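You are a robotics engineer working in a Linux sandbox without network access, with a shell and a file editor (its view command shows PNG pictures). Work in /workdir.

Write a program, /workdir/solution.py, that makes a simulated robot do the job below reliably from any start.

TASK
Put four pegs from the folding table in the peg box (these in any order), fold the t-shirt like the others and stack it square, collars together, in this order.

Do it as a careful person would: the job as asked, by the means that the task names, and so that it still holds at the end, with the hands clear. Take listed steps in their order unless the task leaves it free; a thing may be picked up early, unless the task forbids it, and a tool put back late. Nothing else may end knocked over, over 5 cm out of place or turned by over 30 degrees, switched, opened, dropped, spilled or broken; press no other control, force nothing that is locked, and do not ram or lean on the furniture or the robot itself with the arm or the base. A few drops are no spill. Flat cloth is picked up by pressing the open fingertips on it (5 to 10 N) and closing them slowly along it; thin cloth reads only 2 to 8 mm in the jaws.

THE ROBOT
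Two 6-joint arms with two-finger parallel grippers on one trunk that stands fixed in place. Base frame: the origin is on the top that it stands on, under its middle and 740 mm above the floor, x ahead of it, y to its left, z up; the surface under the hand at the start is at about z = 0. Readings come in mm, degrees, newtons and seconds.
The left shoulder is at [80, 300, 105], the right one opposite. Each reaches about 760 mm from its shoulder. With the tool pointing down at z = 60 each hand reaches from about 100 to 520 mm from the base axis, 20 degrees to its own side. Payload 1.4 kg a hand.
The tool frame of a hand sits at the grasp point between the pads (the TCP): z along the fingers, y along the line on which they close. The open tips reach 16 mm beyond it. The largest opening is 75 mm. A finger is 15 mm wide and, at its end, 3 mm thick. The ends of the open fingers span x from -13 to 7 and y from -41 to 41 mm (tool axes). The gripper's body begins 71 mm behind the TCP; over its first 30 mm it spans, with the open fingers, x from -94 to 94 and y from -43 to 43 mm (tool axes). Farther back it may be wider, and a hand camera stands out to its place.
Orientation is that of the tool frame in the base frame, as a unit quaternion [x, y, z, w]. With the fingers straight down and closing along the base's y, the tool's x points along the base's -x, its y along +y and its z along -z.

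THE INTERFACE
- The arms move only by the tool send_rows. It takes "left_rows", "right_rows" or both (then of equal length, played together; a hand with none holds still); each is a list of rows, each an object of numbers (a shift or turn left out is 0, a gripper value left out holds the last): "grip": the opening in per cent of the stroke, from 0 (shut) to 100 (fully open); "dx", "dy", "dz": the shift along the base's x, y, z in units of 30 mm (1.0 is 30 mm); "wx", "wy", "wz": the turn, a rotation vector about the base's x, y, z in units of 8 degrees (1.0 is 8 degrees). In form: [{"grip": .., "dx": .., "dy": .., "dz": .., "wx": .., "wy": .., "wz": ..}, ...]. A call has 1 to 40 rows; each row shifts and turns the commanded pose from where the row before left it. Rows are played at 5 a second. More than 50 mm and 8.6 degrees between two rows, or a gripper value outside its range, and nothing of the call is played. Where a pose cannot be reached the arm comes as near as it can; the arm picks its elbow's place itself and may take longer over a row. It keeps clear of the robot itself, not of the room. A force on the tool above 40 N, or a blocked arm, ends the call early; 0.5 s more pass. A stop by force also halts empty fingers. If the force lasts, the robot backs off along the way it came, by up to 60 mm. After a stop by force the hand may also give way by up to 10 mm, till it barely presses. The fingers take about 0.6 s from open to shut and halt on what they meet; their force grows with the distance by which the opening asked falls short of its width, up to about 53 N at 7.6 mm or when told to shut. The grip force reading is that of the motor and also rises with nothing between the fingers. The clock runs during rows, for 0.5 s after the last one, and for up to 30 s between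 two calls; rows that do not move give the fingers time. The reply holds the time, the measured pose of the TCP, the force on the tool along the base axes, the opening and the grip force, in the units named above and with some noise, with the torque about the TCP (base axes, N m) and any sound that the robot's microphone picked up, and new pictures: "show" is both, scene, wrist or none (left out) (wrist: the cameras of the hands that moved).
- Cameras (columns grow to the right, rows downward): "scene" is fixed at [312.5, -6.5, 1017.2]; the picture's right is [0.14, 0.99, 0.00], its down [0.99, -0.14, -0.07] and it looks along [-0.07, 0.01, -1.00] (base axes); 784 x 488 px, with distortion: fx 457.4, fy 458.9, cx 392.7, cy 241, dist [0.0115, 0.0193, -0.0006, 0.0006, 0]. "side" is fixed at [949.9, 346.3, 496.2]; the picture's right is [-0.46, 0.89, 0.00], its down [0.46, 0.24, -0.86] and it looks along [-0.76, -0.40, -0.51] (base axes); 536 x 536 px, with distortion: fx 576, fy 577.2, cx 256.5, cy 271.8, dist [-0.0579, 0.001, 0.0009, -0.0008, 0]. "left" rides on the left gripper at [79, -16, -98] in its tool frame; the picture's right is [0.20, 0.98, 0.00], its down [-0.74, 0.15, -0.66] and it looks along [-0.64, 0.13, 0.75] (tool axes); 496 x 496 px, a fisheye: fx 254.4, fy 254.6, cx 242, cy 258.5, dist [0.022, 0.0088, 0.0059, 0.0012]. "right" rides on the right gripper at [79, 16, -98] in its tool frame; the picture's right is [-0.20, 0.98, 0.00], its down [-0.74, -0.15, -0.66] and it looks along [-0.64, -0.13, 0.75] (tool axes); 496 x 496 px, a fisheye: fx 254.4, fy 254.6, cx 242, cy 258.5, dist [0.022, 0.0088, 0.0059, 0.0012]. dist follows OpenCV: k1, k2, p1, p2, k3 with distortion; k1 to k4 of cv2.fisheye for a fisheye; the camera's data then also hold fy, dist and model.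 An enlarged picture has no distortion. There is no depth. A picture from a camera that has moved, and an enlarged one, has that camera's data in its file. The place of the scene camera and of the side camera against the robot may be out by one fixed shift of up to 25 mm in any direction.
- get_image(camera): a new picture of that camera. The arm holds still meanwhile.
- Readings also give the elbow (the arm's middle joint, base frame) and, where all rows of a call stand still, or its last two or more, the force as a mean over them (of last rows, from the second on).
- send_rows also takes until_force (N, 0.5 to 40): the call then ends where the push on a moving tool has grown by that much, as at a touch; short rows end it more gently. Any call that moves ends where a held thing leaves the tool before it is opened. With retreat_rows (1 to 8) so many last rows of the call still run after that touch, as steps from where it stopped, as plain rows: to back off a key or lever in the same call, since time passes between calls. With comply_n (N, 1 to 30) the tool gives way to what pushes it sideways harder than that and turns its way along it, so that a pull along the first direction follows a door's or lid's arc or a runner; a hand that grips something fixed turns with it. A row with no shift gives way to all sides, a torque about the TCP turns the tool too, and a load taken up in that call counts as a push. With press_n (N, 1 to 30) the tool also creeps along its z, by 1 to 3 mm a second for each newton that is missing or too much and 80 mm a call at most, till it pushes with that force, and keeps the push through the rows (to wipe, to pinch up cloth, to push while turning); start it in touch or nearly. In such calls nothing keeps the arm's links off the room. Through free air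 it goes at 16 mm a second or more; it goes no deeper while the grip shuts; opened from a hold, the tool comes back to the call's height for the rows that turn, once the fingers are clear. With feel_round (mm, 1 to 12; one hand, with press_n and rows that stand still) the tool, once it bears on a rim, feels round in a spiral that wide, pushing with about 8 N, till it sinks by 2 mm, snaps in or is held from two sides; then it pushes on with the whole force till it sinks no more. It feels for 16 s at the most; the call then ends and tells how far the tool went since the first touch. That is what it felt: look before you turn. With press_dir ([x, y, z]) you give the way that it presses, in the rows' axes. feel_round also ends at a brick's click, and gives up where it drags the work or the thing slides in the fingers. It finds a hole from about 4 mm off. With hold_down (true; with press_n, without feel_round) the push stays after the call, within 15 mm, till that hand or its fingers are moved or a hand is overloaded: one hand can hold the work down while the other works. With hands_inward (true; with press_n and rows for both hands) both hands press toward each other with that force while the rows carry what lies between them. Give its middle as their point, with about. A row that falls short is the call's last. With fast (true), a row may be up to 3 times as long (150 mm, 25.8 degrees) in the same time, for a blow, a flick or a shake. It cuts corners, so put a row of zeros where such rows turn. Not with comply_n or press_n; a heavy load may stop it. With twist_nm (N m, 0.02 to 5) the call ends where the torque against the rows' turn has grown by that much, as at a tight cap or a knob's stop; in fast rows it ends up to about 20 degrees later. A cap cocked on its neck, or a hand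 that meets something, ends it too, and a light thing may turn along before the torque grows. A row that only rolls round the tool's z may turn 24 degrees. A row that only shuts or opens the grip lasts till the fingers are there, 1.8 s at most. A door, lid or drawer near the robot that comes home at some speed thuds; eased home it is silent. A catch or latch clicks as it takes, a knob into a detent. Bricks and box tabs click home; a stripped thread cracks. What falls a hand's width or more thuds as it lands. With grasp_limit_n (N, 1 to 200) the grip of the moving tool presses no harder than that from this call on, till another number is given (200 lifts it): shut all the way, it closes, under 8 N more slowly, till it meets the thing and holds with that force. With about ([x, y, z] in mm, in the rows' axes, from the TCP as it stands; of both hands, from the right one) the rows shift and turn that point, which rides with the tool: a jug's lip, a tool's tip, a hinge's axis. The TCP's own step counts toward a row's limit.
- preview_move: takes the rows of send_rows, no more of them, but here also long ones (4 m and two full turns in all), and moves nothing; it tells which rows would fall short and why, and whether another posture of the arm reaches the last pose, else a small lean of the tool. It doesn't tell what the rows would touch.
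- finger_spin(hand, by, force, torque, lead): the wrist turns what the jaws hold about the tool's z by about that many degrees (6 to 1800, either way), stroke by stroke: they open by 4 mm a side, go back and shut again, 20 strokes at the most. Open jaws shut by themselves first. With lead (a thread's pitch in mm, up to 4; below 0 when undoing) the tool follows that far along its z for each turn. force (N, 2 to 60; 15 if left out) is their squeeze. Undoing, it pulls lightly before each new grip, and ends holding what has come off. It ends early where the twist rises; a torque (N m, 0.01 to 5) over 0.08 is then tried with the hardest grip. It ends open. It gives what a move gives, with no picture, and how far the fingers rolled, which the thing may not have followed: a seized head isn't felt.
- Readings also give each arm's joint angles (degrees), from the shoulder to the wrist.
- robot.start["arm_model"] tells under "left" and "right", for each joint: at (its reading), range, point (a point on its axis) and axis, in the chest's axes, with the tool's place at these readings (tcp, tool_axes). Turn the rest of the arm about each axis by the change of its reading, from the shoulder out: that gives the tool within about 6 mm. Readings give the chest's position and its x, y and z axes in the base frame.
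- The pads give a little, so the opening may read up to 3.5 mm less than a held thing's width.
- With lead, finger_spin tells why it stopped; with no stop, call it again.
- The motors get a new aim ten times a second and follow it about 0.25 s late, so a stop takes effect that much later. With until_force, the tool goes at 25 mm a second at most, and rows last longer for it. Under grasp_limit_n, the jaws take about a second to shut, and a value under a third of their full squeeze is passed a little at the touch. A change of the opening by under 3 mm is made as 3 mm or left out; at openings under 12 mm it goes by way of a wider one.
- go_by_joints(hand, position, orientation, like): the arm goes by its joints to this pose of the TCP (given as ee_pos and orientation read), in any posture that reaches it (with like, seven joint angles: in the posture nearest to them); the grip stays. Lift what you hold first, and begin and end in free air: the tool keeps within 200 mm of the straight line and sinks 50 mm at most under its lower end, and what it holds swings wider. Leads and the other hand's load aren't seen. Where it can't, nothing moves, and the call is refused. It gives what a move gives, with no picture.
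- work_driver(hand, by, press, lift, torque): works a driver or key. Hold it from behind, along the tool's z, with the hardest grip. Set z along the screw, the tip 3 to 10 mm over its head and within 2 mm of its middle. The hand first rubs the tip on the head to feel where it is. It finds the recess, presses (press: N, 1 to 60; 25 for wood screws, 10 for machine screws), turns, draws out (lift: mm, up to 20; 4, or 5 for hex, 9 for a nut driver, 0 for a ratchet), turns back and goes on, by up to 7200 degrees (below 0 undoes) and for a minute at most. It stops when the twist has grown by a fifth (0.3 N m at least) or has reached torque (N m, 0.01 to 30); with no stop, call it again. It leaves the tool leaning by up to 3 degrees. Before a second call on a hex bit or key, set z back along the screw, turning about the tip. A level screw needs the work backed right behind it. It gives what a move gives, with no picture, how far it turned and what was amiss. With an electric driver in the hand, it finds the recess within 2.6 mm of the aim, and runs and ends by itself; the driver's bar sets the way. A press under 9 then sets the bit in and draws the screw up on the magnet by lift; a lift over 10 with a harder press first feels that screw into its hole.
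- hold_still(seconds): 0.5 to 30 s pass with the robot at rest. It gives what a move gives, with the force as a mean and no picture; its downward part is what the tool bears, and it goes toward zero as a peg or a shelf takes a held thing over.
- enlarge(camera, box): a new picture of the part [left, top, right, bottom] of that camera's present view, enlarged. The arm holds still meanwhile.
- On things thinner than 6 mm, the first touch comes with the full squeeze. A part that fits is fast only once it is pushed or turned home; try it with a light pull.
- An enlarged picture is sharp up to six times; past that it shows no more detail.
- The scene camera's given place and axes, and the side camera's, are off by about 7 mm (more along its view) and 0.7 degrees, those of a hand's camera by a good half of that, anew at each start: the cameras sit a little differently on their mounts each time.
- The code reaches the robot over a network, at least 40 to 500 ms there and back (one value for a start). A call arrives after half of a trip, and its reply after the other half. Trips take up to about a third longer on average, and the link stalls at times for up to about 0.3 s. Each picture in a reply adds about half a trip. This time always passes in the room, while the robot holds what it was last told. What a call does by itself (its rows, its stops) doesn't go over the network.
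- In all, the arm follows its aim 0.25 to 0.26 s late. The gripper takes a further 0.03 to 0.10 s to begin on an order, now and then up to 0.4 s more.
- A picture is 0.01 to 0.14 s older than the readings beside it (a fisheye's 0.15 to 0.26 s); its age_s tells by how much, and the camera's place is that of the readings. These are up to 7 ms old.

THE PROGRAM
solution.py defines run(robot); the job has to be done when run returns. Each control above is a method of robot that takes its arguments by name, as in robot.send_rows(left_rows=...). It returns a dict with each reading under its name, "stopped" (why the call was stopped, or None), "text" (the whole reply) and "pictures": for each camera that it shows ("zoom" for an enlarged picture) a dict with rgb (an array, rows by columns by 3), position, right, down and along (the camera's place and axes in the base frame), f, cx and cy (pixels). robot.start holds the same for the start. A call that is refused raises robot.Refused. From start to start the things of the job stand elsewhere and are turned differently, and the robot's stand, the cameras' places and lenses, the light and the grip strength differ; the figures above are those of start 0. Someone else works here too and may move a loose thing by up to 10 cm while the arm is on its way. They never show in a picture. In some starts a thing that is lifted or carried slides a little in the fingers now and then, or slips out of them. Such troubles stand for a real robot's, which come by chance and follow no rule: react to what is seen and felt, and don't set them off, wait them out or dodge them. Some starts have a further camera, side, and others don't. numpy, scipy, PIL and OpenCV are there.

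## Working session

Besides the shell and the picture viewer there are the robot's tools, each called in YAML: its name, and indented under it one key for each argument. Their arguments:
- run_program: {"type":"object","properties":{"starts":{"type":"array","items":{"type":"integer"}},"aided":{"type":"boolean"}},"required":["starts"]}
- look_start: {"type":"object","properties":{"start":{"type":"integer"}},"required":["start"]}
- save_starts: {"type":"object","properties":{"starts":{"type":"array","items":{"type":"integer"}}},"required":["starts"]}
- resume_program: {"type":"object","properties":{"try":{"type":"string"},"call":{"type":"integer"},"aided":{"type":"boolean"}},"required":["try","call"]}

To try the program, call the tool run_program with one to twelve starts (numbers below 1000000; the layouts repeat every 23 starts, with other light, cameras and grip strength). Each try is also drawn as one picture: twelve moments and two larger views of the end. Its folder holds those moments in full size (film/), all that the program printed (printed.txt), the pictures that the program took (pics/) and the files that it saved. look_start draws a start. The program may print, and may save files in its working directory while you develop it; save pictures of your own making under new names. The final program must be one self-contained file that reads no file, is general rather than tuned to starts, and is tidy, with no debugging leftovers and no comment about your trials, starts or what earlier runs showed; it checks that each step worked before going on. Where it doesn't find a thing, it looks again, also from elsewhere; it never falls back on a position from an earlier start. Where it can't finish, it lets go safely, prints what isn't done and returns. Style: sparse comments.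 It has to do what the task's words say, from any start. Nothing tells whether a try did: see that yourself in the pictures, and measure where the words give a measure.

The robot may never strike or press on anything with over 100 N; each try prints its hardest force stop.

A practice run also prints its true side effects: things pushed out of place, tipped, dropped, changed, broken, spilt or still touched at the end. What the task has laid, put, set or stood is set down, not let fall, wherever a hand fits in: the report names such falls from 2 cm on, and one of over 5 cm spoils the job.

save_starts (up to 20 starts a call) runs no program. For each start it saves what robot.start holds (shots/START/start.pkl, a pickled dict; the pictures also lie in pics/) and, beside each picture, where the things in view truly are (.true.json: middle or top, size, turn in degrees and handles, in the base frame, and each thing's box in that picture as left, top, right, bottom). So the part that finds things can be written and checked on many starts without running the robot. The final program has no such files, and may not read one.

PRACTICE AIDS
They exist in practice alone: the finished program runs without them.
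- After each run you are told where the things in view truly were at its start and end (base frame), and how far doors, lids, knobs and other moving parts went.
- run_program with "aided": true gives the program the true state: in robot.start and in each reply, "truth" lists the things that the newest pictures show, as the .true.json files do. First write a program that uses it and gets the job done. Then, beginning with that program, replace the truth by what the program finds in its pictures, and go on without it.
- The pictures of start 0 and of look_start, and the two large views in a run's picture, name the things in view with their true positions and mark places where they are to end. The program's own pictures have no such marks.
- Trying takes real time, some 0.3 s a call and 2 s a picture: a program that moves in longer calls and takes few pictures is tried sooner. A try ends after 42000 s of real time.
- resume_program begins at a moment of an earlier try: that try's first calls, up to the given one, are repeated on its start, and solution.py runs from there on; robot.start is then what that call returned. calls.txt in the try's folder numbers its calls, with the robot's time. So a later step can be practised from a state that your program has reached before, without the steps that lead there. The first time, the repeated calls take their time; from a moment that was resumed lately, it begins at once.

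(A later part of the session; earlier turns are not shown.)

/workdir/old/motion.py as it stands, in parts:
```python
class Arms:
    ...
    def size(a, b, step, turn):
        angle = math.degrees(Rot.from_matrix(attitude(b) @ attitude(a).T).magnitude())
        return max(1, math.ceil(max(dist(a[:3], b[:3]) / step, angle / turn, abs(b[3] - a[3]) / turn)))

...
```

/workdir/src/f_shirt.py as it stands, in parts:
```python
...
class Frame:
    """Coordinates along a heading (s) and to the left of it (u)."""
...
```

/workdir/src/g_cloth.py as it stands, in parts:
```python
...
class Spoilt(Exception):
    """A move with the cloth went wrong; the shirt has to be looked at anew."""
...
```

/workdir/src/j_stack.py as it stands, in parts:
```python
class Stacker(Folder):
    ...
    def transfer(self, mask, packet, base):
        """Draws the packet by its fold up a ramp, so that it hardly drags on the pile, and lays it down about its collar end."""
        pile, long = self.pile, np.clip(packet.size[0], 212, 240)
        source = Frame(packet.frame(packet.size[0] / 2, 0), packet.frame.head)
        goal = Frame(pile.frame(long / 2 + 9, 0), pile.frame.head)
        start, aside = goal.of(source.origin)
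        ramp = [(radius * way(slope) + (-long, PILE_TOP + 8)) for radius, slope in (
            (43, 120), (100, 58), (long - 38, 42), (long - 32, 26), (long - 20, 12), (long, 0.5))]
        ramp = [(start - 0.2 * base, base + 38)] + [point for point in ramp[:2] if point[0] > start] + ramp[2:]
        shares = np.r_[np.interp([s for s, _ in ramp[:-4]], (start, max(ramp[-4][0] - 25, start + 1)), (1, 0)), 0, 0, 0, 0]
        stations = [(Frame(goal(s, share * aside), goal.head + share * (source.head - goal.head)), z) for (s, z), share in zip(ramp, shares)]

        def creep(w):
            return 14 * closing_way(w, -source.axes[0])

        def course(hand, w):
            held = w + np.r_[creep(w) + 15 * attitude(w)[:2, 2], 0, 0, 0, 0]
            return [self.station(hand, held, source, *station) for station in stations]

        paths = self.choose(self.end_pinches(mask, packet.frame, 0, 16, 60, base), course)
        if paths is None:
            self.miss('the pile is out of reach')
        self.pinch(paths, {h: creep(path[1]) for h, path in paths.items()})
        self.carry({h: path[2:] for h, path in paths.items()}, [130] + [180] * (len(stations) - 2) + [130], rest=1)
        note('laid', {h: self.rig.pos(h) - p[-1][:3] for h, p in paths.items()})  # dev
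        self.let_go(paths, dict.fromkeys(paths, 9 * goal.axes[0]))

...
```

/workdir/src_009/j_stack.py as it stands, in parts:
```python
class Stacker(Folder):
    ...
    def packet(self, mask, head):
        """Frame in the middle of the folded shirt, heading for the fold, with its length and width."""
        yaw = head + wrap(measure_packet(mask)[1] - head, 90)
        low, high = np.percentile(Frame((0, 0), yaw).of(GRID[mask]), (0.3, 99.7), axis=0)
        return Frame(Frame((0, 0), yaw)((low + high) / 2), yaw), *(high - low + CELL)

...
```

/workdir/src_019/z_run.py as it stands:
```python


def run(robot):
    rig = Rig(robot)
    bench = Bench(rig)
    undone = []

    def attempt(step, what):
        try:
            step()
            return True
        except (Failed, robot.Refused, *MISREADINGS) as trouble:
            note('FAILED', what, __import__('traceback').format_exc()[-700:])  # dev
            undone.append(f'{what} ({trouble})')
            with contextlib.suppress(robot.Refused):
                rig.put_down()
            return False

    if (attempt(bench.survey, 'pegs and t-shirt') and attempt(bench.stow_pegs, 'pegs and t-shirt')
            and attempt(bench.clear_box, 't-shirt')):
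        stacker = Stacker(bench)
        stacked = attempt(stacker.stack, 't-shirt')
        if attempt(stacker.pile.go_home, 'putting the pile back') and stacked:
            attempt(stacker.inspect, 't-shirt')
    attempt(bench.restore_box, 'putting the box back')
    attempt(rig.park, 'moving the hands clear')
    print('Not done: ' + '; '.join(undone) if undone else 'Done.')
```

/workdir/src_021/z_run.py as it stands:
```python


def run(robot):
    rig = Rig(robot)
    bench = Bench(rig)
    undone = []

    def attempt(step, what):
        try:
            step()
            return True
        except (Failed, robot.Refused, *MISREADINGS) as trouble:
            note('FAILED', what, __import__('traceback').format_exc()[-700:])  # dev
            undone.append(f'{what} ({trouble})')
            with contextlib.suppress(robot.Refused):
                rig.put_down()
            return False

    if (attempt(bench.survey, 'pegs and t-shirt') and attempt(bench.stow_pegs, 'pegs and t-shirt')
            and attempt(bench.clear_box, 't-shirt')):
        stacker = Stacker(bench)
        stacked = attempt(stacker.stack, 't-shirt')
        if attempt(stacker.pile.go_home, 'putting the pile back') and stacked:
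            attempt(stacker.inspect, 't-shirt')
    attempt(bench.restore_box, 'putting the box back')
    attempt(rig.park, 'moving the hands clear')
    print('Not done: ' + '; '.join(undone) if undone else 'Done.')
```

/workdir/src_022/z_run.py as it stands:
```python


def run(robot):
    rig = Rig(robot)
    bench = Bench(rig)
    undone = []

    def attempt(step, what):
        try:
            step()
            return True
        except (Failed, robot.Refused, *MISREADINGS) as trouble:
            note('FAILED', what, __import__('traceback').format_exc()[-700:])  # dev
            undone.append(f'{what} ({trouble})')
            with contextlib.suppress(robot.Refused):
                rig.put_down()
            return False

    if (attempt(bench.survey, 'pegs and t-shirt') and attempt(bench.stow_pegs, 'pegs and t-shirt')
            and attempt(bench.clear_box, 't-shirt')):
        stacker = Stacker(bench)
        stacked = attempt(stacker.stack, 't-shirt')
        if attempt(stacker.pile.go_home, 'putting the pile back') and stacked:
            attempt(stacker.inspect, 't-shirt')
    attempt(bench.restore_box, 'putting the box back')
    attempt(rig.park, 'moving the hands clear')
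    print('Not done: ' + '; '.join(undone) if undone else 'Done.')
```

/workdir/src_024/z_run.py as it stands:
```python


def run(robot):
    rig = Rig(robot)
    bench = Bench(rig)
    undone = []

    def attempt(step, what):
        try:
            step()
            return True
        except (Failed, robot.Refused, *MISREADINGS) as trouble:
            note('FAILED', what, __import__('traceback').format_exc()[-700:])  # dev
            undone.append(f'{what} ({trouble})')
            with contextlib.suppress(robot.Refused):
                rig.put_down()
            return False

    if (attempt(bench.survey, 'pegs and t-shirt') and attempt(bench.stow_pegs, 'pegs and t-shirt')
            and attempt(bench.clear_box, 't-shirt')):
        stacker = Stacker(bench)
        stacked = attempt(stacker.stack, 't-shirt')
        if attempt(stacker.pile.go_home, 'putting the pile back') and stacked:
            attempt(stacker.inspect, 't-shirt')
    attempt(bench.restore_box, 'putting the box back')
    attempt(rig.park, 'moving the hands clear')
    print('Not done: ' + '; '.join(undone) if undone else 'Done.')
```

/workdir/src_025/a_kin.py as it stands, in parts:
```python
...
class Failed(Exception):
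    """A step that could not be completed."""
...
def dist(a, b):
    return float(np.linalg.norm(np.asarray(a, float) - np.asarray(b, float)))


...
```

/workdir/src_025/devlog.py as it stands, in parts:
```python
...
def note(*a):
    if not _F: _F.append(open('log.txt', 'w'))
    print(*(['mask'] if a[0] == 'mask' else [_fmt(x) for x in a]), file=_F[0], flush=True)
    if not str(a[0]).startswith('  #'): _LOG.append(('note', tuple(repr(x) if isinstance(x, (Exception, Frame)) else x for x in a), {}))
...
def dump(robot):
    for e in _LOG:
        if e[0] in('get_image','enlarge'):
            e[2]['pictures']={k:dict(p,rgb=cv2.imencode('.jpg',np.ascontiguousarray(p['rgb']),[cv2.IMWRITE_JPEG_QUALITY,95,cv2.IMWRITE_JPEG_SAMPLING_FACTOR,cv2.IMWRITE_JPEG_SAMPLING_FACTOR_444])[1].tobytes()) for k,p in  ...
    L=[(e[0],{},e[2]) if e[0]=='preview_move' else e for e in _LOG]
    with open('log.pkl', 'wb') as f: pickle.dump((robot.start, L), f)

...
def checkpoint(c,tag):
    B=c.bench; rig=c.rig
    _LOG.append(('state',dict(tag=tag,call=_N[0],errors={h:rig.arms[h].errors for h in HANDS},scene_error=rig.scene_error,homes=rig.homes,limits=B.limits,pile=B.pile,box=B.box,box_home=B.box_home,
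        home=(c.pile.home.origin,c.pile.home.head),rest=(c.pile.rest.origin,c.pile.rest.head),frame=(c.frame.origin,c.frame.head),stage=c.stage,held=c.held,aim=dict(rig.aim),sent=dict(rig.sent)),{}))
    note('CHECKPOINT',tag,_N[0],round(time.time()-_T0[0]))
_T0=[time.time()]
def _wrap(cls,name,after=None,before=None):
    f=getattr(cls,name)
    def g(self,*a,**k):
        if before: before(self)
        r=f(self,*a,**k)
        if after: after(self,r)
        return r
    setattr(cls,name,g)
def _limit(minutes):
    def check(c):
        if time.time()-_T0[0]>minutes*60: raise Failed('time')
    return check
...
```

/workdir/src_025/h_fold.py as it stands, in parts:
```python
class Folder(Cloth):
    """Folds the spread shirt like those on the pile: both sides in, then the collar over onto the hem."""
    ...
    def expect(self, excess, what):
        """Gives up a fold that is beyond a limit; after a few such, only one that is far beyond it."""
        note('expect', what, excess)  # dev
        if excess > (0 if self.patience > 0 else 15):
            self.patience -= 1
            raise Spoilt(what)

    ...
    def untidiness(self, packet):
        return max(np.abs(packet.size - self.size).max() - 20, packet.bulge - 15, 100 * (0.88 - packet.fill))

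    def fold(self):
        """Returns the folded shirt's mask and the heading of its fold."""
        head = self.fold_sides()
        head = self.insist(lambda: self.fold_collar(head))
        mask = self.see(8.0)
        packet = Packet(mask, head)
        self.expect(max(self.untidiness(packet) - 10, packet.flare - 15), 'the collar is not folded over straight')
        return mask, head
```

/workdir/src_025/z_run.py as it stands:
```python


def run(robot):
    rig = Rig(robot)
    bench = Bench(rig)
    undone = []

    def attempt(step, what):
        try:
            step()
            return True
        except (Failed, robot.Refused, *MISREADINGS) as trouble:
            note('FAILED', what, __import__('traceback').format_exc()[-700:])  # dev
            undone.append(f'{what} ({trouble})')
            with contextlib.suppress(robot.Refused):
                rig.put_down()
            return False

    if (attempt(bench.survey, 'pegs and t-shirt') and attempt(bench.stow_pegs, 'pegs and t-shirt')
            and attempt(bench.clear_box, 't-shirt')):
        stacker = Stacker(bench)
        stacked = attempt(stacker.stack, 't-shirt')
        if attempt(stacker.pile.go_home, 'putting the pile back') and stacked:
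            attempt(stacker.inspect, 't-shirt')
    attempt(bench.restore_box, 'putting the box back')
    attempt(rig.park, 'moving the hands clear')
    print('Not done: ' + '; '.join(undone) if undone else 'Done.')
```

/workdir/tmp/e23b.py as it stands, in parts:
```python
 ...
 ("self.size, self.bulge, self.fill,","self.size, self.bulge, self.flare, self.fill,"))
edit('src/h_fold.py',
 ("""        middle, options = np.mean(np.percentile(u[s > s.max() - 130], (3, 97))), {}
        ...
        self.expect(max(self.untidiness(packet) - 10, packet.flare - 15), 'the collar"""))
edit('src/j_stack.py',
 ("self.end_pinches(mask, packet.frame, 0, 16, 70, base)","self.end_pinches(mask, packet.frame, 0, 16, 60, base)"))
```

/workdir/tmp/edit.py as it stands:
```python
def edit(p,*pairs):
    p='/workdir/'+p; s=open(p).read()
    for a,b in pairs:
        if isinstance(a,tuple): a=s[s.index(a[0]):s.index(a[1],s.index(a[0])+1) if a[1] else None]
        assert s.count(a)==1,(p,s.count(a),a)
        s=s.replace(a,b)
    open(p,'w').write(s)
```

```bash
cd /workdir/tmp; cat edit.py; python3 - <<'E'
from edit import edit
edit('src/j_stack.py',
("pile, long = self.pile, np.clip(packet.size[0], 212, 240)","pile, long = Frame(self.pile.frame.origin, self.pile.frame.head - 2), np.clip(packet.size[0], 226, 244)"),
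("goal = Frame(pile.frame(long / 2 + 9, 0), pile.frame.head)","goal = Frame(pile(long / 2 + 12, 0), pile.head)"))
edit('src/h_fold.py',
("self.expect(max(self.untidiness(packet) - 10, packet.flare - 15), 'the collar is not folded over straight')",
 "self.expect(max(self.untidiness(packet) - 10, packet.flare - 15, packet.size[1] - self.size[1] - 15), 'the collar is not folded over straight')"))
E
cd ..; diff src_025/j_stack.py src/j_stack.py; diff src_025/h_fold.py src/h_fold.py; ./build.sh final && python3 tmp/names.py; grep -h "^packet\|^on pile" runs/025_start*/log.txt | cut -c1-200
```

```text
def edit(p,*pairs):
    p='/workdir/'+p; s=open(p).read()
    for a,b in pairs:
        if isinstance(a,tuple): a=s[s.index(a[0]):s.index(a[1],s.index(a[0])+1) if a[1] else None]
        assert s.count(a)==1,(p,s.count(a),a)
        s=s.replace(a,b)
    open(p,'w').write(s)
45c45
<         pile, long = self.pile, np.clip(packet.size[0], 212, 240)
---
>         pile, long = Frame(self.pile.frame.origin, self.pile.frame.head - 2), np.clip(packet.size[0], 226, 244)
47c47
<         goal = Frame(pile.frame(long / 2 + 9, 0), pile.frame.head)
---
>         goal = Frame(pile(long / 2 + 12, 0), pile.head)
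77c77
<         mask = self.see(PILE_TOP + 6)
---
>         mask = self.see(PILE_TOP + 6, [self.pile.frame.origin])
137c137
<         self.expect(max(self.untidiness(packet) - 10, packet.flare - 15), 'the collar is not folded over straight')
---
>         self.expect(max(self.untidiness(packet) - 10, packet.flare - 15, packet.size[1] - self.size[1] - 15), 'the collar is not folded over straight')
2267 solution.py
undefined []
unused ['run']
unused attrs []
packet [[212.9, -1.0], -11.26] [222.5, 205.2] 4.45 3.41 0.93 [-0.8, -0.4, 1.0]
packet [[212.9, -1.0], -11.26] [222.5, 205.2] 4.45 3.41 0.93 [-0.8, -0.4, 1.0]
packet [[212.9, -1.0], -11.25] [222.5, 205.3] 4.45 3.39 0.93 [-0.8, -0.4, 1.1]
packet [[479.1, -28.2], -4.15] [225.8, 210.6] 2.72 9.71 0.92 [-1.3, -2.9, 4.0]
on pile [[483.5, -26.8], -5.48] [-4.2, -1.8] 1.33 2.36 16.57
packet [[357.1, 373.0], -16.04] [226.2, 210.4] 4.41 9.6 0.91 [-1.7, -3.6, 5.1]
on pile [[360.6, 371.8], -16.62] [-3.7, 0.1] 0.57 2.22 13.36
packet [[232.0, 0.1], 1.3] [224.6, 167.0] 6.87 1.63 0.96 [0.4, 1.1, -1.4]
packet [[232.0, 0.1], 1.3] [224.6, 167.0] 6.87 1.63 0.96 [0.4, 1.1, -1.4]
packet [[232.0, 0.1], 1.3] [224.6, 167.0] 6.87 1.63 0.96 [0.4, 1.1, -1.4]
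packet [[524.9, -1.4], 6.34] [222.9, 177.0] 5.92 16.11 0.93 [-1.0, -4.6, 5.6]
on pile [[531.4, 0.9], 2.74] [-6.6, -2.0] 3.6 -5.08 12.93
packet [[524.9, 477.9], -0.85] [228.4, 178.3] 10.03 16.7 0.92 [-1.4, -4.6, 6.3]
on pile [[528.9, 473.5], -6.97] [-4.5, 3.9] 6.12 -4.33 19.44
packet [[207.0, -4.2], -2.62] [236.5, 177.9] 17.91 19.86 0.96 [0.2, -1.0, 0.7]
packet [[233.8, -2.0], 1.71] [203.0, 181.7] 6.27 0.69 0.95 [3.7, 1.0, -4.2]
packet [[233.8, -2.0], 1.71] [203.0, 181.7] 6.27 0.69 0.95 [3.7, 1.0, -4.2]
packet [[233.8, -2.0], 1.71] [203.0, 181.7] 6.27 0.68 0.95 [3.7, 1.0, -4.1]
packet [[476.9, 8.5], 17.8] [212.0, 193.4] 4.12 14.24 0.94 [1.2, -5.7, 5.3]
on pile [[483.9, 13.9], 12.26] [-8.0, -3.8] 5.54 -5.7 22.72
packet [[384.3, 434.0], 28.74] [215.7, 197.6] 1.83 12.39 0.94 [1.6, -5.6, 4.0]
on pile [[394.8, 439.8], 20.1] [-11.8, -1.8] 8.64 -5.6 30.98
packet [[199.0, -10.9], 5.45] [227.2, 172.2] 7.55 2.38 0.94 [-1.4, 2.0, -0.9]
packet [[199.0, -10.9], 5.45] [227.2, 172.2] 7.55 2.38 0.94 [-1.4, 2.0, -0.9]
packet [[199.1, -10.9], 5.47] [227.2, 172.2] 7.54 2.4 0.94 [-1.4, 2.0, -0.9]
packet [[522.7, -14.5], 8.15] [233.5, 173.9] 2.92 8.71 0.95 [-1.9, -2.2, 4.1]
on pile [[523.8, -12.5], 6.68] [-1.3, -1.8] 1.47 -7.14 11.29
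packet [[474.0, 414.8], 1.97] [237.0, 175.4] 2.4 5.3 0.96 [0.7, -1.1, 0.5]
on pile [[474.2, 414.8], -0.43] [-0.2, 0.0] 2.4 -4.07 13.19
packet [[242.2, 3.3], 8.08] [197.3, 181.6] 2.14 0.56 0.94 [0.6, 1.6, -2.1]
packet [[242.2, 3.3], 8.08] [197.3, 181.6] 2.14 0.56 0.94 [0.6, 1.6, -2.1]
packet [[242.1, 3.3], 8.05] [197.3, 181.6] 2.14 0.56 0.94 [0.6, 1.6, -2.1]
packet [[517.3, 14.1], 4.29] [215.7, 191.1] 4.04 12.2 0.93 [-0.3, -5.3, 5.4]
on pile [[528.6, 12.9], 4.69] [-11.2, 2.1] -0.4 -4.51 13.61
packet [[420.9, 434.4], 15.32] [211.7, 185.8] 6.95 13.63 0.94 [1.4, -5.3, 8.1]
on pile [[433.0, 433.2], 14.8] [-11.4, 4.2] 0.52 -6.12 15.95
packet [[222.7, -11.0], 3.36] [230.3, 179.6] 3.75 3.31 0.95 [-0.6, -0.2, 0.6]
packet [[222.7, -11.0], 3.36] [230.3, 179.6] 3.75 3.31 0.95 [-0.6, -0.2, 0.6]
packet [[222.7, -10.9], 3.36] [230.3, 179.5] 3.75 3.07 0.95 [-0.6, -0.2, 0.6]
packet [[520.3, 3.0], 4.61] [228.8, 189.2] 5.9 22.47 0.9 [1.8, -20.2, 13.6]
on pile [[520.7, 5.2], 4.43] [-0.6, -2.2] 0.19 -2.25 5.03
packet [[436.5, 444.0], 17.6] [235.3, 191.0] 8.52 18.76 0.91 [-1.6, -5.3, 7.2]
on pile [[436.2, 443.9], 16.8] [0.3, -0.0] 0.8 -2.93 8.84
packet [[208.3, -14.8], 2.74] [234.7, 184.9] 0.85 6.11 0.94 [-0.2, -1.0, 1.2]
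packet [[208.3, -14.8], 2.74] [234.7, 184.9] 0.85 6.11 0.94 [-0.2, -1.0, 1.2]
packet [[208.3, -14.8], 2.72] [234.6, 184.8] 0.9 6.08 0.94 [-0.2, -1.0, 1.1]
packet [[500.9, -9.6], 13.21] [237.5, 193.7] 7.56 18.52 0.9 [-1.0, -6.2, 6.8]
on pile [[500.5, -7.5], 12.38] [-0.1, -2.2] 0.83 -2.18 9.32
packet [[456.5, 401.4], 13.52] [237.9, 197.6] 4.36 15.61 0.91 [-1.6, -4.5, 5.4]
on pile [[452.2, 405.9], 14.23] [3.0, -5.4] -0.71 -2.51 13.97
packet [[200.4, -14.7], 8.61] [227.6, 169.7] 7.18 0.49 0.93 [-0.3, 1.9, -1.6]
packet [[200.4, -14.7], 8.61] [227.6, 169.7] 7.18 0.49 0.93 [-0.3, 1.9, -1.6]
packet [[200.4, -14.7], 8.54] [227.5, 169.7] 7.28 0.38 0.93 [-0.4, 1.9, -1.5]
packet [[490.3, -4.8], 6.8] [213.0, 170.2] 5.81 12.46 0.93 [-2.6, -19.9, 26.6]
on pile [[492.1, -4.4], 4.74] [-1.8, -0.2] 2.06 -4.65 7.95
packet [[687.5, -146.0], -69.03] [206.9, 137.7] 55.11 30.69 0.86 [9.2, -4.8, 0.9]
on pile [[703.1, -139.5], -70.06] [0.8, -16.9] 1.03 40.11 38.79
packet [[224.8, 13.4], -3.92] [225.9, 168.3] 6.62 0.68 0.94 [-1.9, 3.0, -1.4]
packet [[224.8, 13.4], -3.92] [225.9, 168.3] 6.62 0.68 0.94 [-1.9, 3.0, -1.4]
packet [[224.9, 13.3], -3.86] [226.0, 168.3] 6.63 0.67 0.94 [-1.8, 2.9, -1.4]
packet [[459.6, 20.9], -4.65] [230.5, 169.2] 2.28 4.87 0.95 [-1.3, -0.7, 1.7]
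on pile [[463.3, 19.2], -4.11] [-3.8, 1.4] -0.54 -4.66 9.55
packet [[367.5, 366.0], -0.04] [231.0, 170.0] 2.03 2.1 0.96 [-1.3, 1.0, 0.3]
on pile [[372.6, 362.8], 1.33] [-5.0, 3.3] -1.37 -5.5 12.36
```

```bash
cd /workdir; cat src/f_shirt.py; cat src/d_things.py
```

```text
HALF_SHIRT = np.array([(0, 155), (272, 160), (260, 203), (345, 243), (392, 160), (432, 55), (420, 30), (416, 0)], float)
SHIRT = np.vstack([HALF_SHIRT, HALF_SHIRT[-2::-1] * (1, -1)])
SHIRT_LENGTH = 432.0


class Frame:
    """Coordinates along a heading (s) and to the left of it (u)."""

    def __init__(self, origin, head):
        self.origin, self.head = np.array(origin, float), head
        self.axes = np.array([way(head), way(head + 90)])

    def __call__(self, *su):
        return self.origin + np.squeeze(su) @ self.axes

    def of(self, points):
        return (points - self.origin) @ self.axes.T


def cloth_in(view, table, z=4.0):
    """Where a view shows the shirt, where its white print, and where anything at all."""
    rgb, seen = view.plan(z)
    r, g, b = cv2.split(rgb)
    _, redness, blueness, _ = tints(view, z, table)
    tinged = seen & ((b > 1.2 * r) & (b > 1.05 * g) | (blueness - redness > 1.05) & (blueness > 0.5) & (b > 0.9 * r))
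    backed = table & grown(view.backed_by(table, z), -8)
    blue = tinged & backed
    if blue.any():
        depth, bright, hue = (cv2.GaussianBlur(tint, (0, 0), 0.7) for tint in (np.log(b / r), np.log(g), blueness - redness))
        shade = np.median(bright[blue]) - bright
        faint = seen & backed & (shade < 0.5) & (blueness > 0.4) & (hue > max(0.82, 0.72 * np.median(hue[blue])))
        alike = tinged & (shade < 0.3) & (depth > 0.75 * np.percentile(depth[blue], 35)) & (grown(table, 65) if z > PILE_TOP else table)
        blue |= alike & grown(grown(grown(blue | alike, -8), 68), -58)
        blue = ndimage.binary_propagation(blue, mask=blue | faint & grown(grown(faint & ~blue, -2), 6))
    blue = grown(grown(blue, -2), 2)
    bridged = 45 if z > PILE_TOP else 20
    within = ndimage.binary_fill_holes(grown(grown(blue, bridged), -bridged))
    white = grown(grown(seen & within & ~blue & (r < 1.5 * b) & (g > 1.1 * np.median(g[blue] if blue.any() else g)), -2), 2)
    return blue | white, white, seen


def shirt_mask(view, table, z=4.0):
    return ndimage.binary_fill_holes(largest(cloth_in(view, table, z)[0]))


def outline(mask, tolerance=0.0):
    contour = max(cv2.findContours(mask.astype(np.uint8), cv2.RETR_EXTERNAL, cv2.CHAIN_APPROX_NONE)[0], key=len)
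    return place_of((cv2.approxPolyDP(contour, tolerance / CELL, True) if tolerance else contour)[:, 0, ::-1])


def depth_in(mask):
    """Distance from the mask's edge, negative outside."""
    inner, outer = (cv2.distanceTransform(m.astype(np.uint8), cv2.DIST_L2, 5) for m in (mask, ~mask))
    return CELL * np.clip(np.where(mask, inner - 0.5, 0.5 - outer), -999, 999)


def along(corners, step=10.0):
    return np.vstack([np.linspace(a, b, max(2, int(dist(a, b) / step))) for a, b in zip(corners, corners[1:])])


def inward(mask, point):
    points = GRID[mask]
    return unit(points[np.linalg.norm(points - point, axis=1) < 45].mean(0) - point)


def loose_end(mask):
    """The tip of the lobe that sticks out most from a heap, and by how much it does."""
    rim = outline(largest(grown(grown(mask, -12), 12)))
    beyond = -sample(depth_in(grown(grown(mask, -30), 30)), rim)
    return rim[beyond.argmax()], beyond.max()


def farthest(mask, point):
    rim = outline(mask)
    return rim[np.argmax(np.linalg.norm(rim - point, axis=1))]


def find_hem(mask, head, tolerance):
    """Frame in the middle of the hem and the hem's corners, or None. Unless the whole body shows, it should head one way."""
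    depth, found = depth_in(mask), []
    for left, right in itertools.permutations(outline(mask, 6), 2):
        half = dist(left, right) / 2
        hem = Frame((left + right) / 2, heading(left - right) - 90)
        if 120 < half < 170 and sample(depth, hem([(70, 0)] * 2))[0] > 40:
            misfit = sample(depth, hem(along([(110, half), (0, half), (0, -half), (110, -half)])))
            odd = abs(wrap(hem.head - head)) > 40 and mask[filled(rectangle(hem(200, 0), hem.head, 360, 260))].mean() < 0.94
            found.append((np.sqrt(np.mean(misfit ** 2)) + 0.12 * abs(half - 153) + 4 * odd, hem, left, right))
    best = min(found, key=lambda option: option[0], default=None)
    note('hem', best and (best[0], best[1].origin, best[1].head, dist(*best[2:])))  # dev
    return best[1:] if best and best[0] < tolerance else None


def register(mask, frame, pattern):
    """The frame moved so that a pattern, given in it, fits the outline."""
    depth = depth_in(mask) - CELL / 2
    fit = optimize.least_squares(lambda x: sample(depth, Frame(frame.origin + x[:2] - 100, frame.head + (x[2] - 100) / 3)(pattern)),
                                 np.full(3, 100.0), diff_step=0.01, loss='soft_l1', f_scale=3).x - 100
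    return Frame(frame.origin + fit[:2], frame.head + fit[2] / 3)


def body_pattern():
    """The sides and the neck of the spread shirt."""
    pattern = along(np.vstack([SHIRT[-1:], SHIRT]))
    s, u = pattern.T
    return pattern[(s > 60) & ((s < 250) | (np.abs(u) < 120))]


def flaws(mask, hem):
    """How far the outline misses that of the spread shirt: at the body, at the sleeves and at the hem."""
    half = along(np.array([(45, 0), (45, 155), (250, 160), (385, 135), (432, 55), (416, 0)], float))
    depth, (s, u) = depth_in(mask), hem.of(outline(mask)).T
    body = max(-sample(depth, hem(np.vstack([half, half * (1, -1)]))).min(), -s.min(), s.max() - SHIRT_LENGTH)
    return np.array([body, -sample(depth, hem([(315, 190), (315, -190)])).min(), np.percentile(s[np.abs(u) < 130], 30)])


def edges(mask, frame, stations):
    """The left and the right edge across a frame at stations along it."""
    s, u = frame.of(GRID[mask]).T
    cuts = [u[np.abs(s - station) < 6] for station in stations]
    return np.array([(cut.max(), cut.min()) if len(cut) else (0, 0) for cut in cuts]).T


class Packet:
    """The rectangle that a folded shirt's outline follows, heading for the fold; how far anything sticks out of it, and out beside the fold."""

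    def __init__(self, mask, head):
        centre, yaw, _, _ = measure_packet(mask)
        frame = Frame(centre, head + wrap(yaw - head, 90))
        for _ in range(2):
            s, u = frame.of(outline(mask)).T
            fold = (s > s.max() - 35) & (np.abs(u) < 60)
            sides = [(side * u > 0) & (s > s.min() + 45) & (s < s.max() - 20) for side in (1, -1)]
            slants = [-np.polyfit(u[fold], s[fold], 1)[0]] + [np.polyfit(s[side], u[side], 1)[0] for side in sides]
            low = np.array([np.percentile(s[(s < 0) & (np.abs(u) < 70)], 15), np.percentile(u[sides[1]], 35)])
            high = np.array([np.median(s[fold]), np.percentile(u[sides[0]], 65)])
            frame = Frame(frame((low + high) / 2), frame.head + math.degrees(np.mean(slants)))
        self.frame, self.size = frame, high - low + CELL
        self.bulge = (np.abs(frame.of(outline(mask))) - self.size / 2).max()
        s, u = frame.of(outline(mask)).T
        self.flare = max((side * u).max() - (side * u)[s > s.max() - 40].max() for side in (1, -1))
        self.fill = (mask & filled(rectangle(frame.origin, frame.head, *self.size))).sum() * CELL ** 2 / self.size.prod()
        note('packet', frame, self.size, self.bulge, self.flare, self.fill, np.degrees(slants))  # dev


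TABLE = (704.0, 1004.0)
BOX = (140.0, 100.0, 40.0)
PILE_TOP = 42.0


def tints(view, z, table=None):
    """Brightness, redness and blueness against the table's wood, and where they are known."""
    rgb, seen = view.plan(z)
    if table is not None:
        seen &= table
    r, g, b = cv2.split(np.log(rgb))
    shades = np.stack([g, r - g, b - g])
    wood = seen & (r > g + 0.1) & (g > b) & (np.abs(GRID - (330, 0)) < 330).all(-1)
    level = np.median(shades[:, wood], 1) if wood.sum() > 200 else (4.7, 0.35, -0.4)
    return (*(shades - np.reshape(level, (3, 1, 1))), seen)


def yellowness(bright, red, blue):
    return 0.2 * np.clip(bright, -1, 0.6) - red - 0.4 * np.maximum(blue, -1)


def find_table(views):
    """The table top as [[x0, y0], [x1, y1]]: where wood ends along its edges, with the robot standing on it."""
    wood, seen = np.zeros((2, *GRID.shape[:2]), bool)
    for view in views:
        _, red, blue, shown = tints(view, 0.0)
        red, blue = (cv2.GaussianBlur(c, (0, 0), 1.5) for c in (red, blue))
        shown &= ~seen & (view.slant() < 1.6)
        wood |= shown & np.where(blue < -0.3, (red > 0.02) & (red < 0.3), (np.abs(red + 0.25 * blue) < 0.07) & (blue < 0.4))
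        seen |= shown
    pad, band = 200, 20
    sums = cv2.integral(np.pad(np.where(seen, wood - 0.5, 0), pad))

    def total(low, high):
        return sums[high[0], high[1]] - sums[low[0], high[1]] - sums[high[0], low[1]] + sums[low[0], low[1]]

    fits = []
    for size in np.array([TABLE, TABLE[::-1]]):
        corners = np.stack(np.meshgrid(np.arange(-200, -30, CELL), np.arange(340 - size[1], -339, CELL)), -1).reshape(-1, 2)
        low, high = (pad + np.round(cell_of(c)).astype(int).T for c in (corners, corners + size))
        scores = 2 * total(low, high) - total(low + band, high - band) - total(low - band, high + band)
        fits.append((scores.max(), corners[scores.argmax()] + [(0, 0), size]))
    return max(fits, key=lambda fit: fit[0])[1]


def find_box(view, table, guess=None):
    """Centre and yaw of the green box, from its outline."""
    _, red, _, seen = tints(view, BOX[2] / 2, grown(table, 30))
    rgb = view.plan(BOX[2] / 2)[0]
    green = seen & (red < -0.3) & (rgb[..., 1] > 1.14 * rgb[..., 2]) & (rgb[..., 1] > 0.97 * rgb[..., 0])
    green = grown(grown(green, -2), 2)
    green &= largest(grown(green, 16), green)
    if green.sum() < 700:
        return None
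    cells = np.argwhere(green)
    hull = cv2.convexHull(place_of(cells).astype(np.float32))[:, 0]
    gain = np.where(filled(hull), 1.0, -1.0 * seen).astype(np.float32)
    rows = np.cumsum(gain, 1)

    def silhouette(x):
        corners = rectangle(x[:2], x[2], *BOX[:2]) - view.place[:2]
        scales = (view.place[2] - BOX[2] / 2) / (view.place[2] - np.array([0, BOX[2]]))
        return cv2.convexHull((view.place[:2] + np.vstack([corners * s for s in scales])).astype(np.float32), clockwise=True)[:, 0]

    def loss(x):
        corners = silhouette(x)
        ring = np.linspace(corners, np.roll(corners, -1, 0), 41).transpose(1, 0, 2)
        return -float((sample(rows, (ring[:, 1:] + ring[:, :-1]) / 2 - (0, CELL / 2)) * np.diff(ring[..., 0])).sum())

    centre, _, yaw = cv2.minAreaRect(hull)
    starts = [np.r_[centre, yaw + turn] for turn in (0, 45, 90, 135)] + ([np.r_[guess[0], guess[1]]] if guess else [])
    fits = [optimize.minimize(loss, x, method='Nelder-Mead', options=dict(
        initial_simplex=np.vstack([x, x + 10 * np.eye(3)]), xatol=0.3, fatol=5)) for x in starts]
    best = min(fits, key=lambda fit: fit.fun).x
    if not 0.55 < cv2.contourArea(hull) / cv2.contourArea(silhouette(best)) < 1.4:
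        return None
    return best[:2], best[2] if guess is None else guess[1] + wrap(best[2] - guess[1], 180)


def find_pegs(view, table):
    """(centre, yaw) of the pale bars of a peg's size."""
    bright, red, blue, seen = tints(view, 13.0, table)
    smooth = cv2.GaussianBlur(bright, (0, 0), 0.7)
    ground = cv2.medianBlur(np.clip(128 + 80 * smooth, 0, 255).astype(np.uint8), 31)
    contrast = np.where(seen & (np.abs(red + 0.05) < 0.3) & (blue < 0.75), smooth - (ground - 128.0) / 80, 0)
    labels, _ = ndimage.label(grown(grown(contrast > 0.14, 4), -4))
    bare = (np.abs(red - 0.02) < 0.18) & (np.abs(blue + 0.2) < 0.8) & (np.abs(bright + 0.2) < 0.9)
    pegs = []
    for index, window in enumerate(ndimage.find_objects(labels), 1):
        blob = labels[window] == index
        if not 80 < blob.sum() < 900:
            continue
        peak = np.percentile(contrast[window][blob], 85)
        points = GRID[window][blob & (contrast[window] > 0.5 * peak)]
        if peak < 0.22 or len(points) < 50 or np.median(red[window][blob]) < -0.24:
            continue
        axis = np.linalg.eigh(np.cov(points.T))[1][:, 1]
        frame = np.array([axis, (-axis[1], axis[0])])
        low, high = np.percentile(points @ frame.T, (0.5, 99.5), axis=0)
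        centre = (low + high) / 2 @ frame
        ring = filled(rectangle(centre, heading(axis), 130, 70)) & ~filled(rectangle(centre, heading(axis), 100, 40)) & seen
        if 62 < (high - low)[0] < 98 and 7 < (high - low)[1] < 26 and bare[ring].sum() > 0.45 * ring.sum():
            pegs.append((centre, heading(axis)))
    return pegs


def measure_packet(mask):
    """Centre, yaw, length and width of a folded shirt's outline."""
    points = GRID[mask]
    _, (a, b), yaw = cv2.minAreaRect(points.astype(np.float32))
    yaw += 0 if a > b else 90
    for _ in range(3):
        along, across = points @ way(yaw), points @ way(yaw + 90)
        stations = along.min() + np.ptp(along) * np.linspace(0.2, 0.8, 9)
        middles = [(c.max() + c.min()) / 2 for c in (across[np.abs(along - s) < 7] for s in stations)]
        yaw += math.degrees(np.polyfit(stations, middles, 1)[0])
    frame = np.array([way(yaw), way(yaw + 90)])
    low, high = np.percentile(points @ frame.T, (0.03, 99.97), axis=0)
    return (low + high) / 2 @ frame, yaw, *(high - low + CELL)


def pile_mask(view, table):
    bright, red, blue, seen = tints(view, PILE_TOP - 8)
    rgb = view.plan(PILE_TOP - 8)[0]
    r, g, b = cv2.split(rgb)
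    warm = seen & (g > 1.15 * b) & ((r > 1.03 * g) & (red > -0.36) | (r > 250))
    yellow = np.where(warm, yellowness(bright, red, blue), 0).astype(np.float32)
    broad = cv2.GaussianBlur(yellow * table, (0, 0), 14)
    mask = (cv2.GaussianBlur(yellow, (0, 0), 0.8) > max(0.1, 0.5 * broad.max())) & grown(table, 40)
    core = np.maximum(broad - 0.6 * broad.max(), 0)
    shades = cv2.GaussianBlur(np.dstack([red, np.maximum(blue, -0.8), bright]), (0, 0), 0.8)
    for refine in (True, True, False):
        mask = largest(grown(grown(ndimage.binary_fill_holes(grown(grown(mask, 4), -4)), -6), 6), core)
        if not refine or mask.sum() < 1500:
            break
        hull = filled(cv2.convexHull(GRID[mask].astype(np.float32))[:, 0])
        inside, outside = shades[grown(hull, -6) & warm], shades[grown(hull, 50) & ~grown(hull, 20) & warm & table]
        if min(len(inside), len(outside)) > 200:
            levels = np.median(inside, 0), np.median(outside, 0)
            axis = np.linalg.solve(np.cov(inside.T) + np.cov(outside.T) + np.diag([1e-4, 1e-3, 0.03]), levels[0] - levels[1])
            mask = warm & grown(hull, 35) & ((shades - sum(levels) / 2) @ axis > 0)
    return mask, bright, seen


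def find_pile(view, table):
    """Centre, heading of the collar end, length and width of the pile's top shirt; None if it is cut off."""
    mask, bright, seen = pile_mask(view, table)
    if mask.sum() < 5000 or (grown(mask, 6) & ~seen).sum() > 60:
        return None
    centre, yaw, length, width = measure_packet(mask)
    notch = filled(cv2.convexHull(GRID[mask].astype(np.float32))[:, 0]) & ~mask
    relief = np.abs(cv2.GaussianBlur(bright, (0, 0), 1.5) - cv2.GaussianBlur(bright, (0, 0), 5)) * grown(mask, -22)
    ends = [filled(rectangle(centre + s * way(yaw) * (length / 2 - 45), yaw, 90, 110)) for s in (1, -1)]
    votes = sum((cue[ends[0]].sum() - cue[ends[1]].sum()) / (cue[ends[0] | ends[1]].sum() + floor) for cue, floor in ((notch, 60), (relief, 1)))
    return centre, yaw + (0 if votes > 0 else 180), length, width
```

```bash
cd /workdir; cat > src/exp16.py <<'E'


def record(c,tag,p=None,radius=150): pass
_FORCE=[]
def _check(c):
    if len(_FORCE)==2:
        _FORCE.append(1)
    elif len(_FORCE)>2: raise Failed('test over')
    _limit(165)(c)
_wrap(Cloth,'open_further',before=_check)
def _heap(c,r):
    checkpoint(c,'heap')
    if min(dist(c.pile.home.origin,p) for p in ((452,347),(314,374)))<28: _FORCE.append(1); note('FORCED')
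_wrap(Stacker,'clear_space',_heap)
_wrap(Stacker,'inspect',before=lambda c:checkpoint(c,'final'))
_wrap(Stacker,'make_room',lambda c,r:checkpoint(c,'room'))
_expect=Folder.expect
def _forced(self,excess,what):
    if 'square on' in what and len(_FORCE)==1:
        _FORCE.append(1); note('expect',what,excess); raise Spoilt('forced')
    _expect(self,excess,what)
Folder.expect=_forced
_run=run
def run(robot):
    _T0[0]=time.time(); note('BEGIN',time.strftime('%H:%M:%S',time.gmtime()))
    try: _run(robot); note('END',time.time()-_T0[0])
    except Exception as e:
        import traceback; note(traceback.format_exc()); print(repr(e)[:100])
    finally: dump(robot)
E
grep -n "truth" src/[a-j]_*.py src/z_run.py; ./build.sh final; cat sim/t15.py | head -60; cd sim; timeout 560 python3 -u t15.py 0 2>&1 | tail -15 | cut -c1-200
```

```text
2267 solution.py
from go import *
VERB[0]=1
import go; go.snap=lambda c:None
go.record=lambda *a:None
n=int(sys.argv[1]); r,rig,b=setup(n,1,heap='none'); t=time.time(); c=Stacker(b); P=c.pile; c.clear_space=lambda:None
go.flaws=lambda *a:np.zeros(3)
r.flat(c.frame(20,0),c.frame.head); c.stage='hem'; c.held={'left':c.frame(25,140),'right':c.frame(25,-140)}
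def slide(ex):
    goal=Frame((480,35),0) if isinstance(ex,functools.partial) else P.home
    r.pile=(goal.origin,goal.head+180,219.,181.); m=r.lim.mean(0); d=(r.lim[1]-r.lim[0])/2; r.c.set_obstacles([(*m,0,*d,0),(*r.pile[0],r.pile[1],110,91,42)]); P.frame=goal; P.locate(); r.rec=25; return -1
P.slide=slide
def stop(m): raise Failed("respread")
c.open_further=stop; c.lay_line=lambda *a:stop(0); c.patience=0
try: c.stack()
except (Failed,Spoilt) as e: print(repr(e))
print('real',round(time.time()-t)); sheet(FILM,7,'/workdir/tmp/b.png')
if r.film: film(r,side=True,cols=8)
try 54.9 [25.1, 21.5]
turned {'left': [0, 0, 0], 'right': [0, 0, 0]}
packet [[194, -5], -0.4] [231, 180] 3.0 7.2 0.9 [0, -1, 1]
expect the collar is not folded over straight -7.8
pile at [454, 347] 174.0 220.1 183.8 [[452, 347], -6.0]
packet [[194, -5], -0.4] [231, 180] 3.0 7.2 0.9 [0, -1, 1]
pile at [481, 35] 179.8 220.1 183.9 [[480, 35], 0]
packet [[194, -5], -0.4] [231, 180] 3.0 7.2 0.9 [0, -1, 1]
try 34.3 [10.0, 24.3]
laid {'left': [0, 0, 0], 'right': [0, 0, 0]}
packet [[506, 33], -1.4] [217, 210] 6.1 17.7 0.9 [0, -7, 7]
showing None
on pile [[481, 35], -0.2] [25, -2] -1.2 6.7 27.9
expect the t-shirt does not lie square on the pile 1.9
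real 93
```

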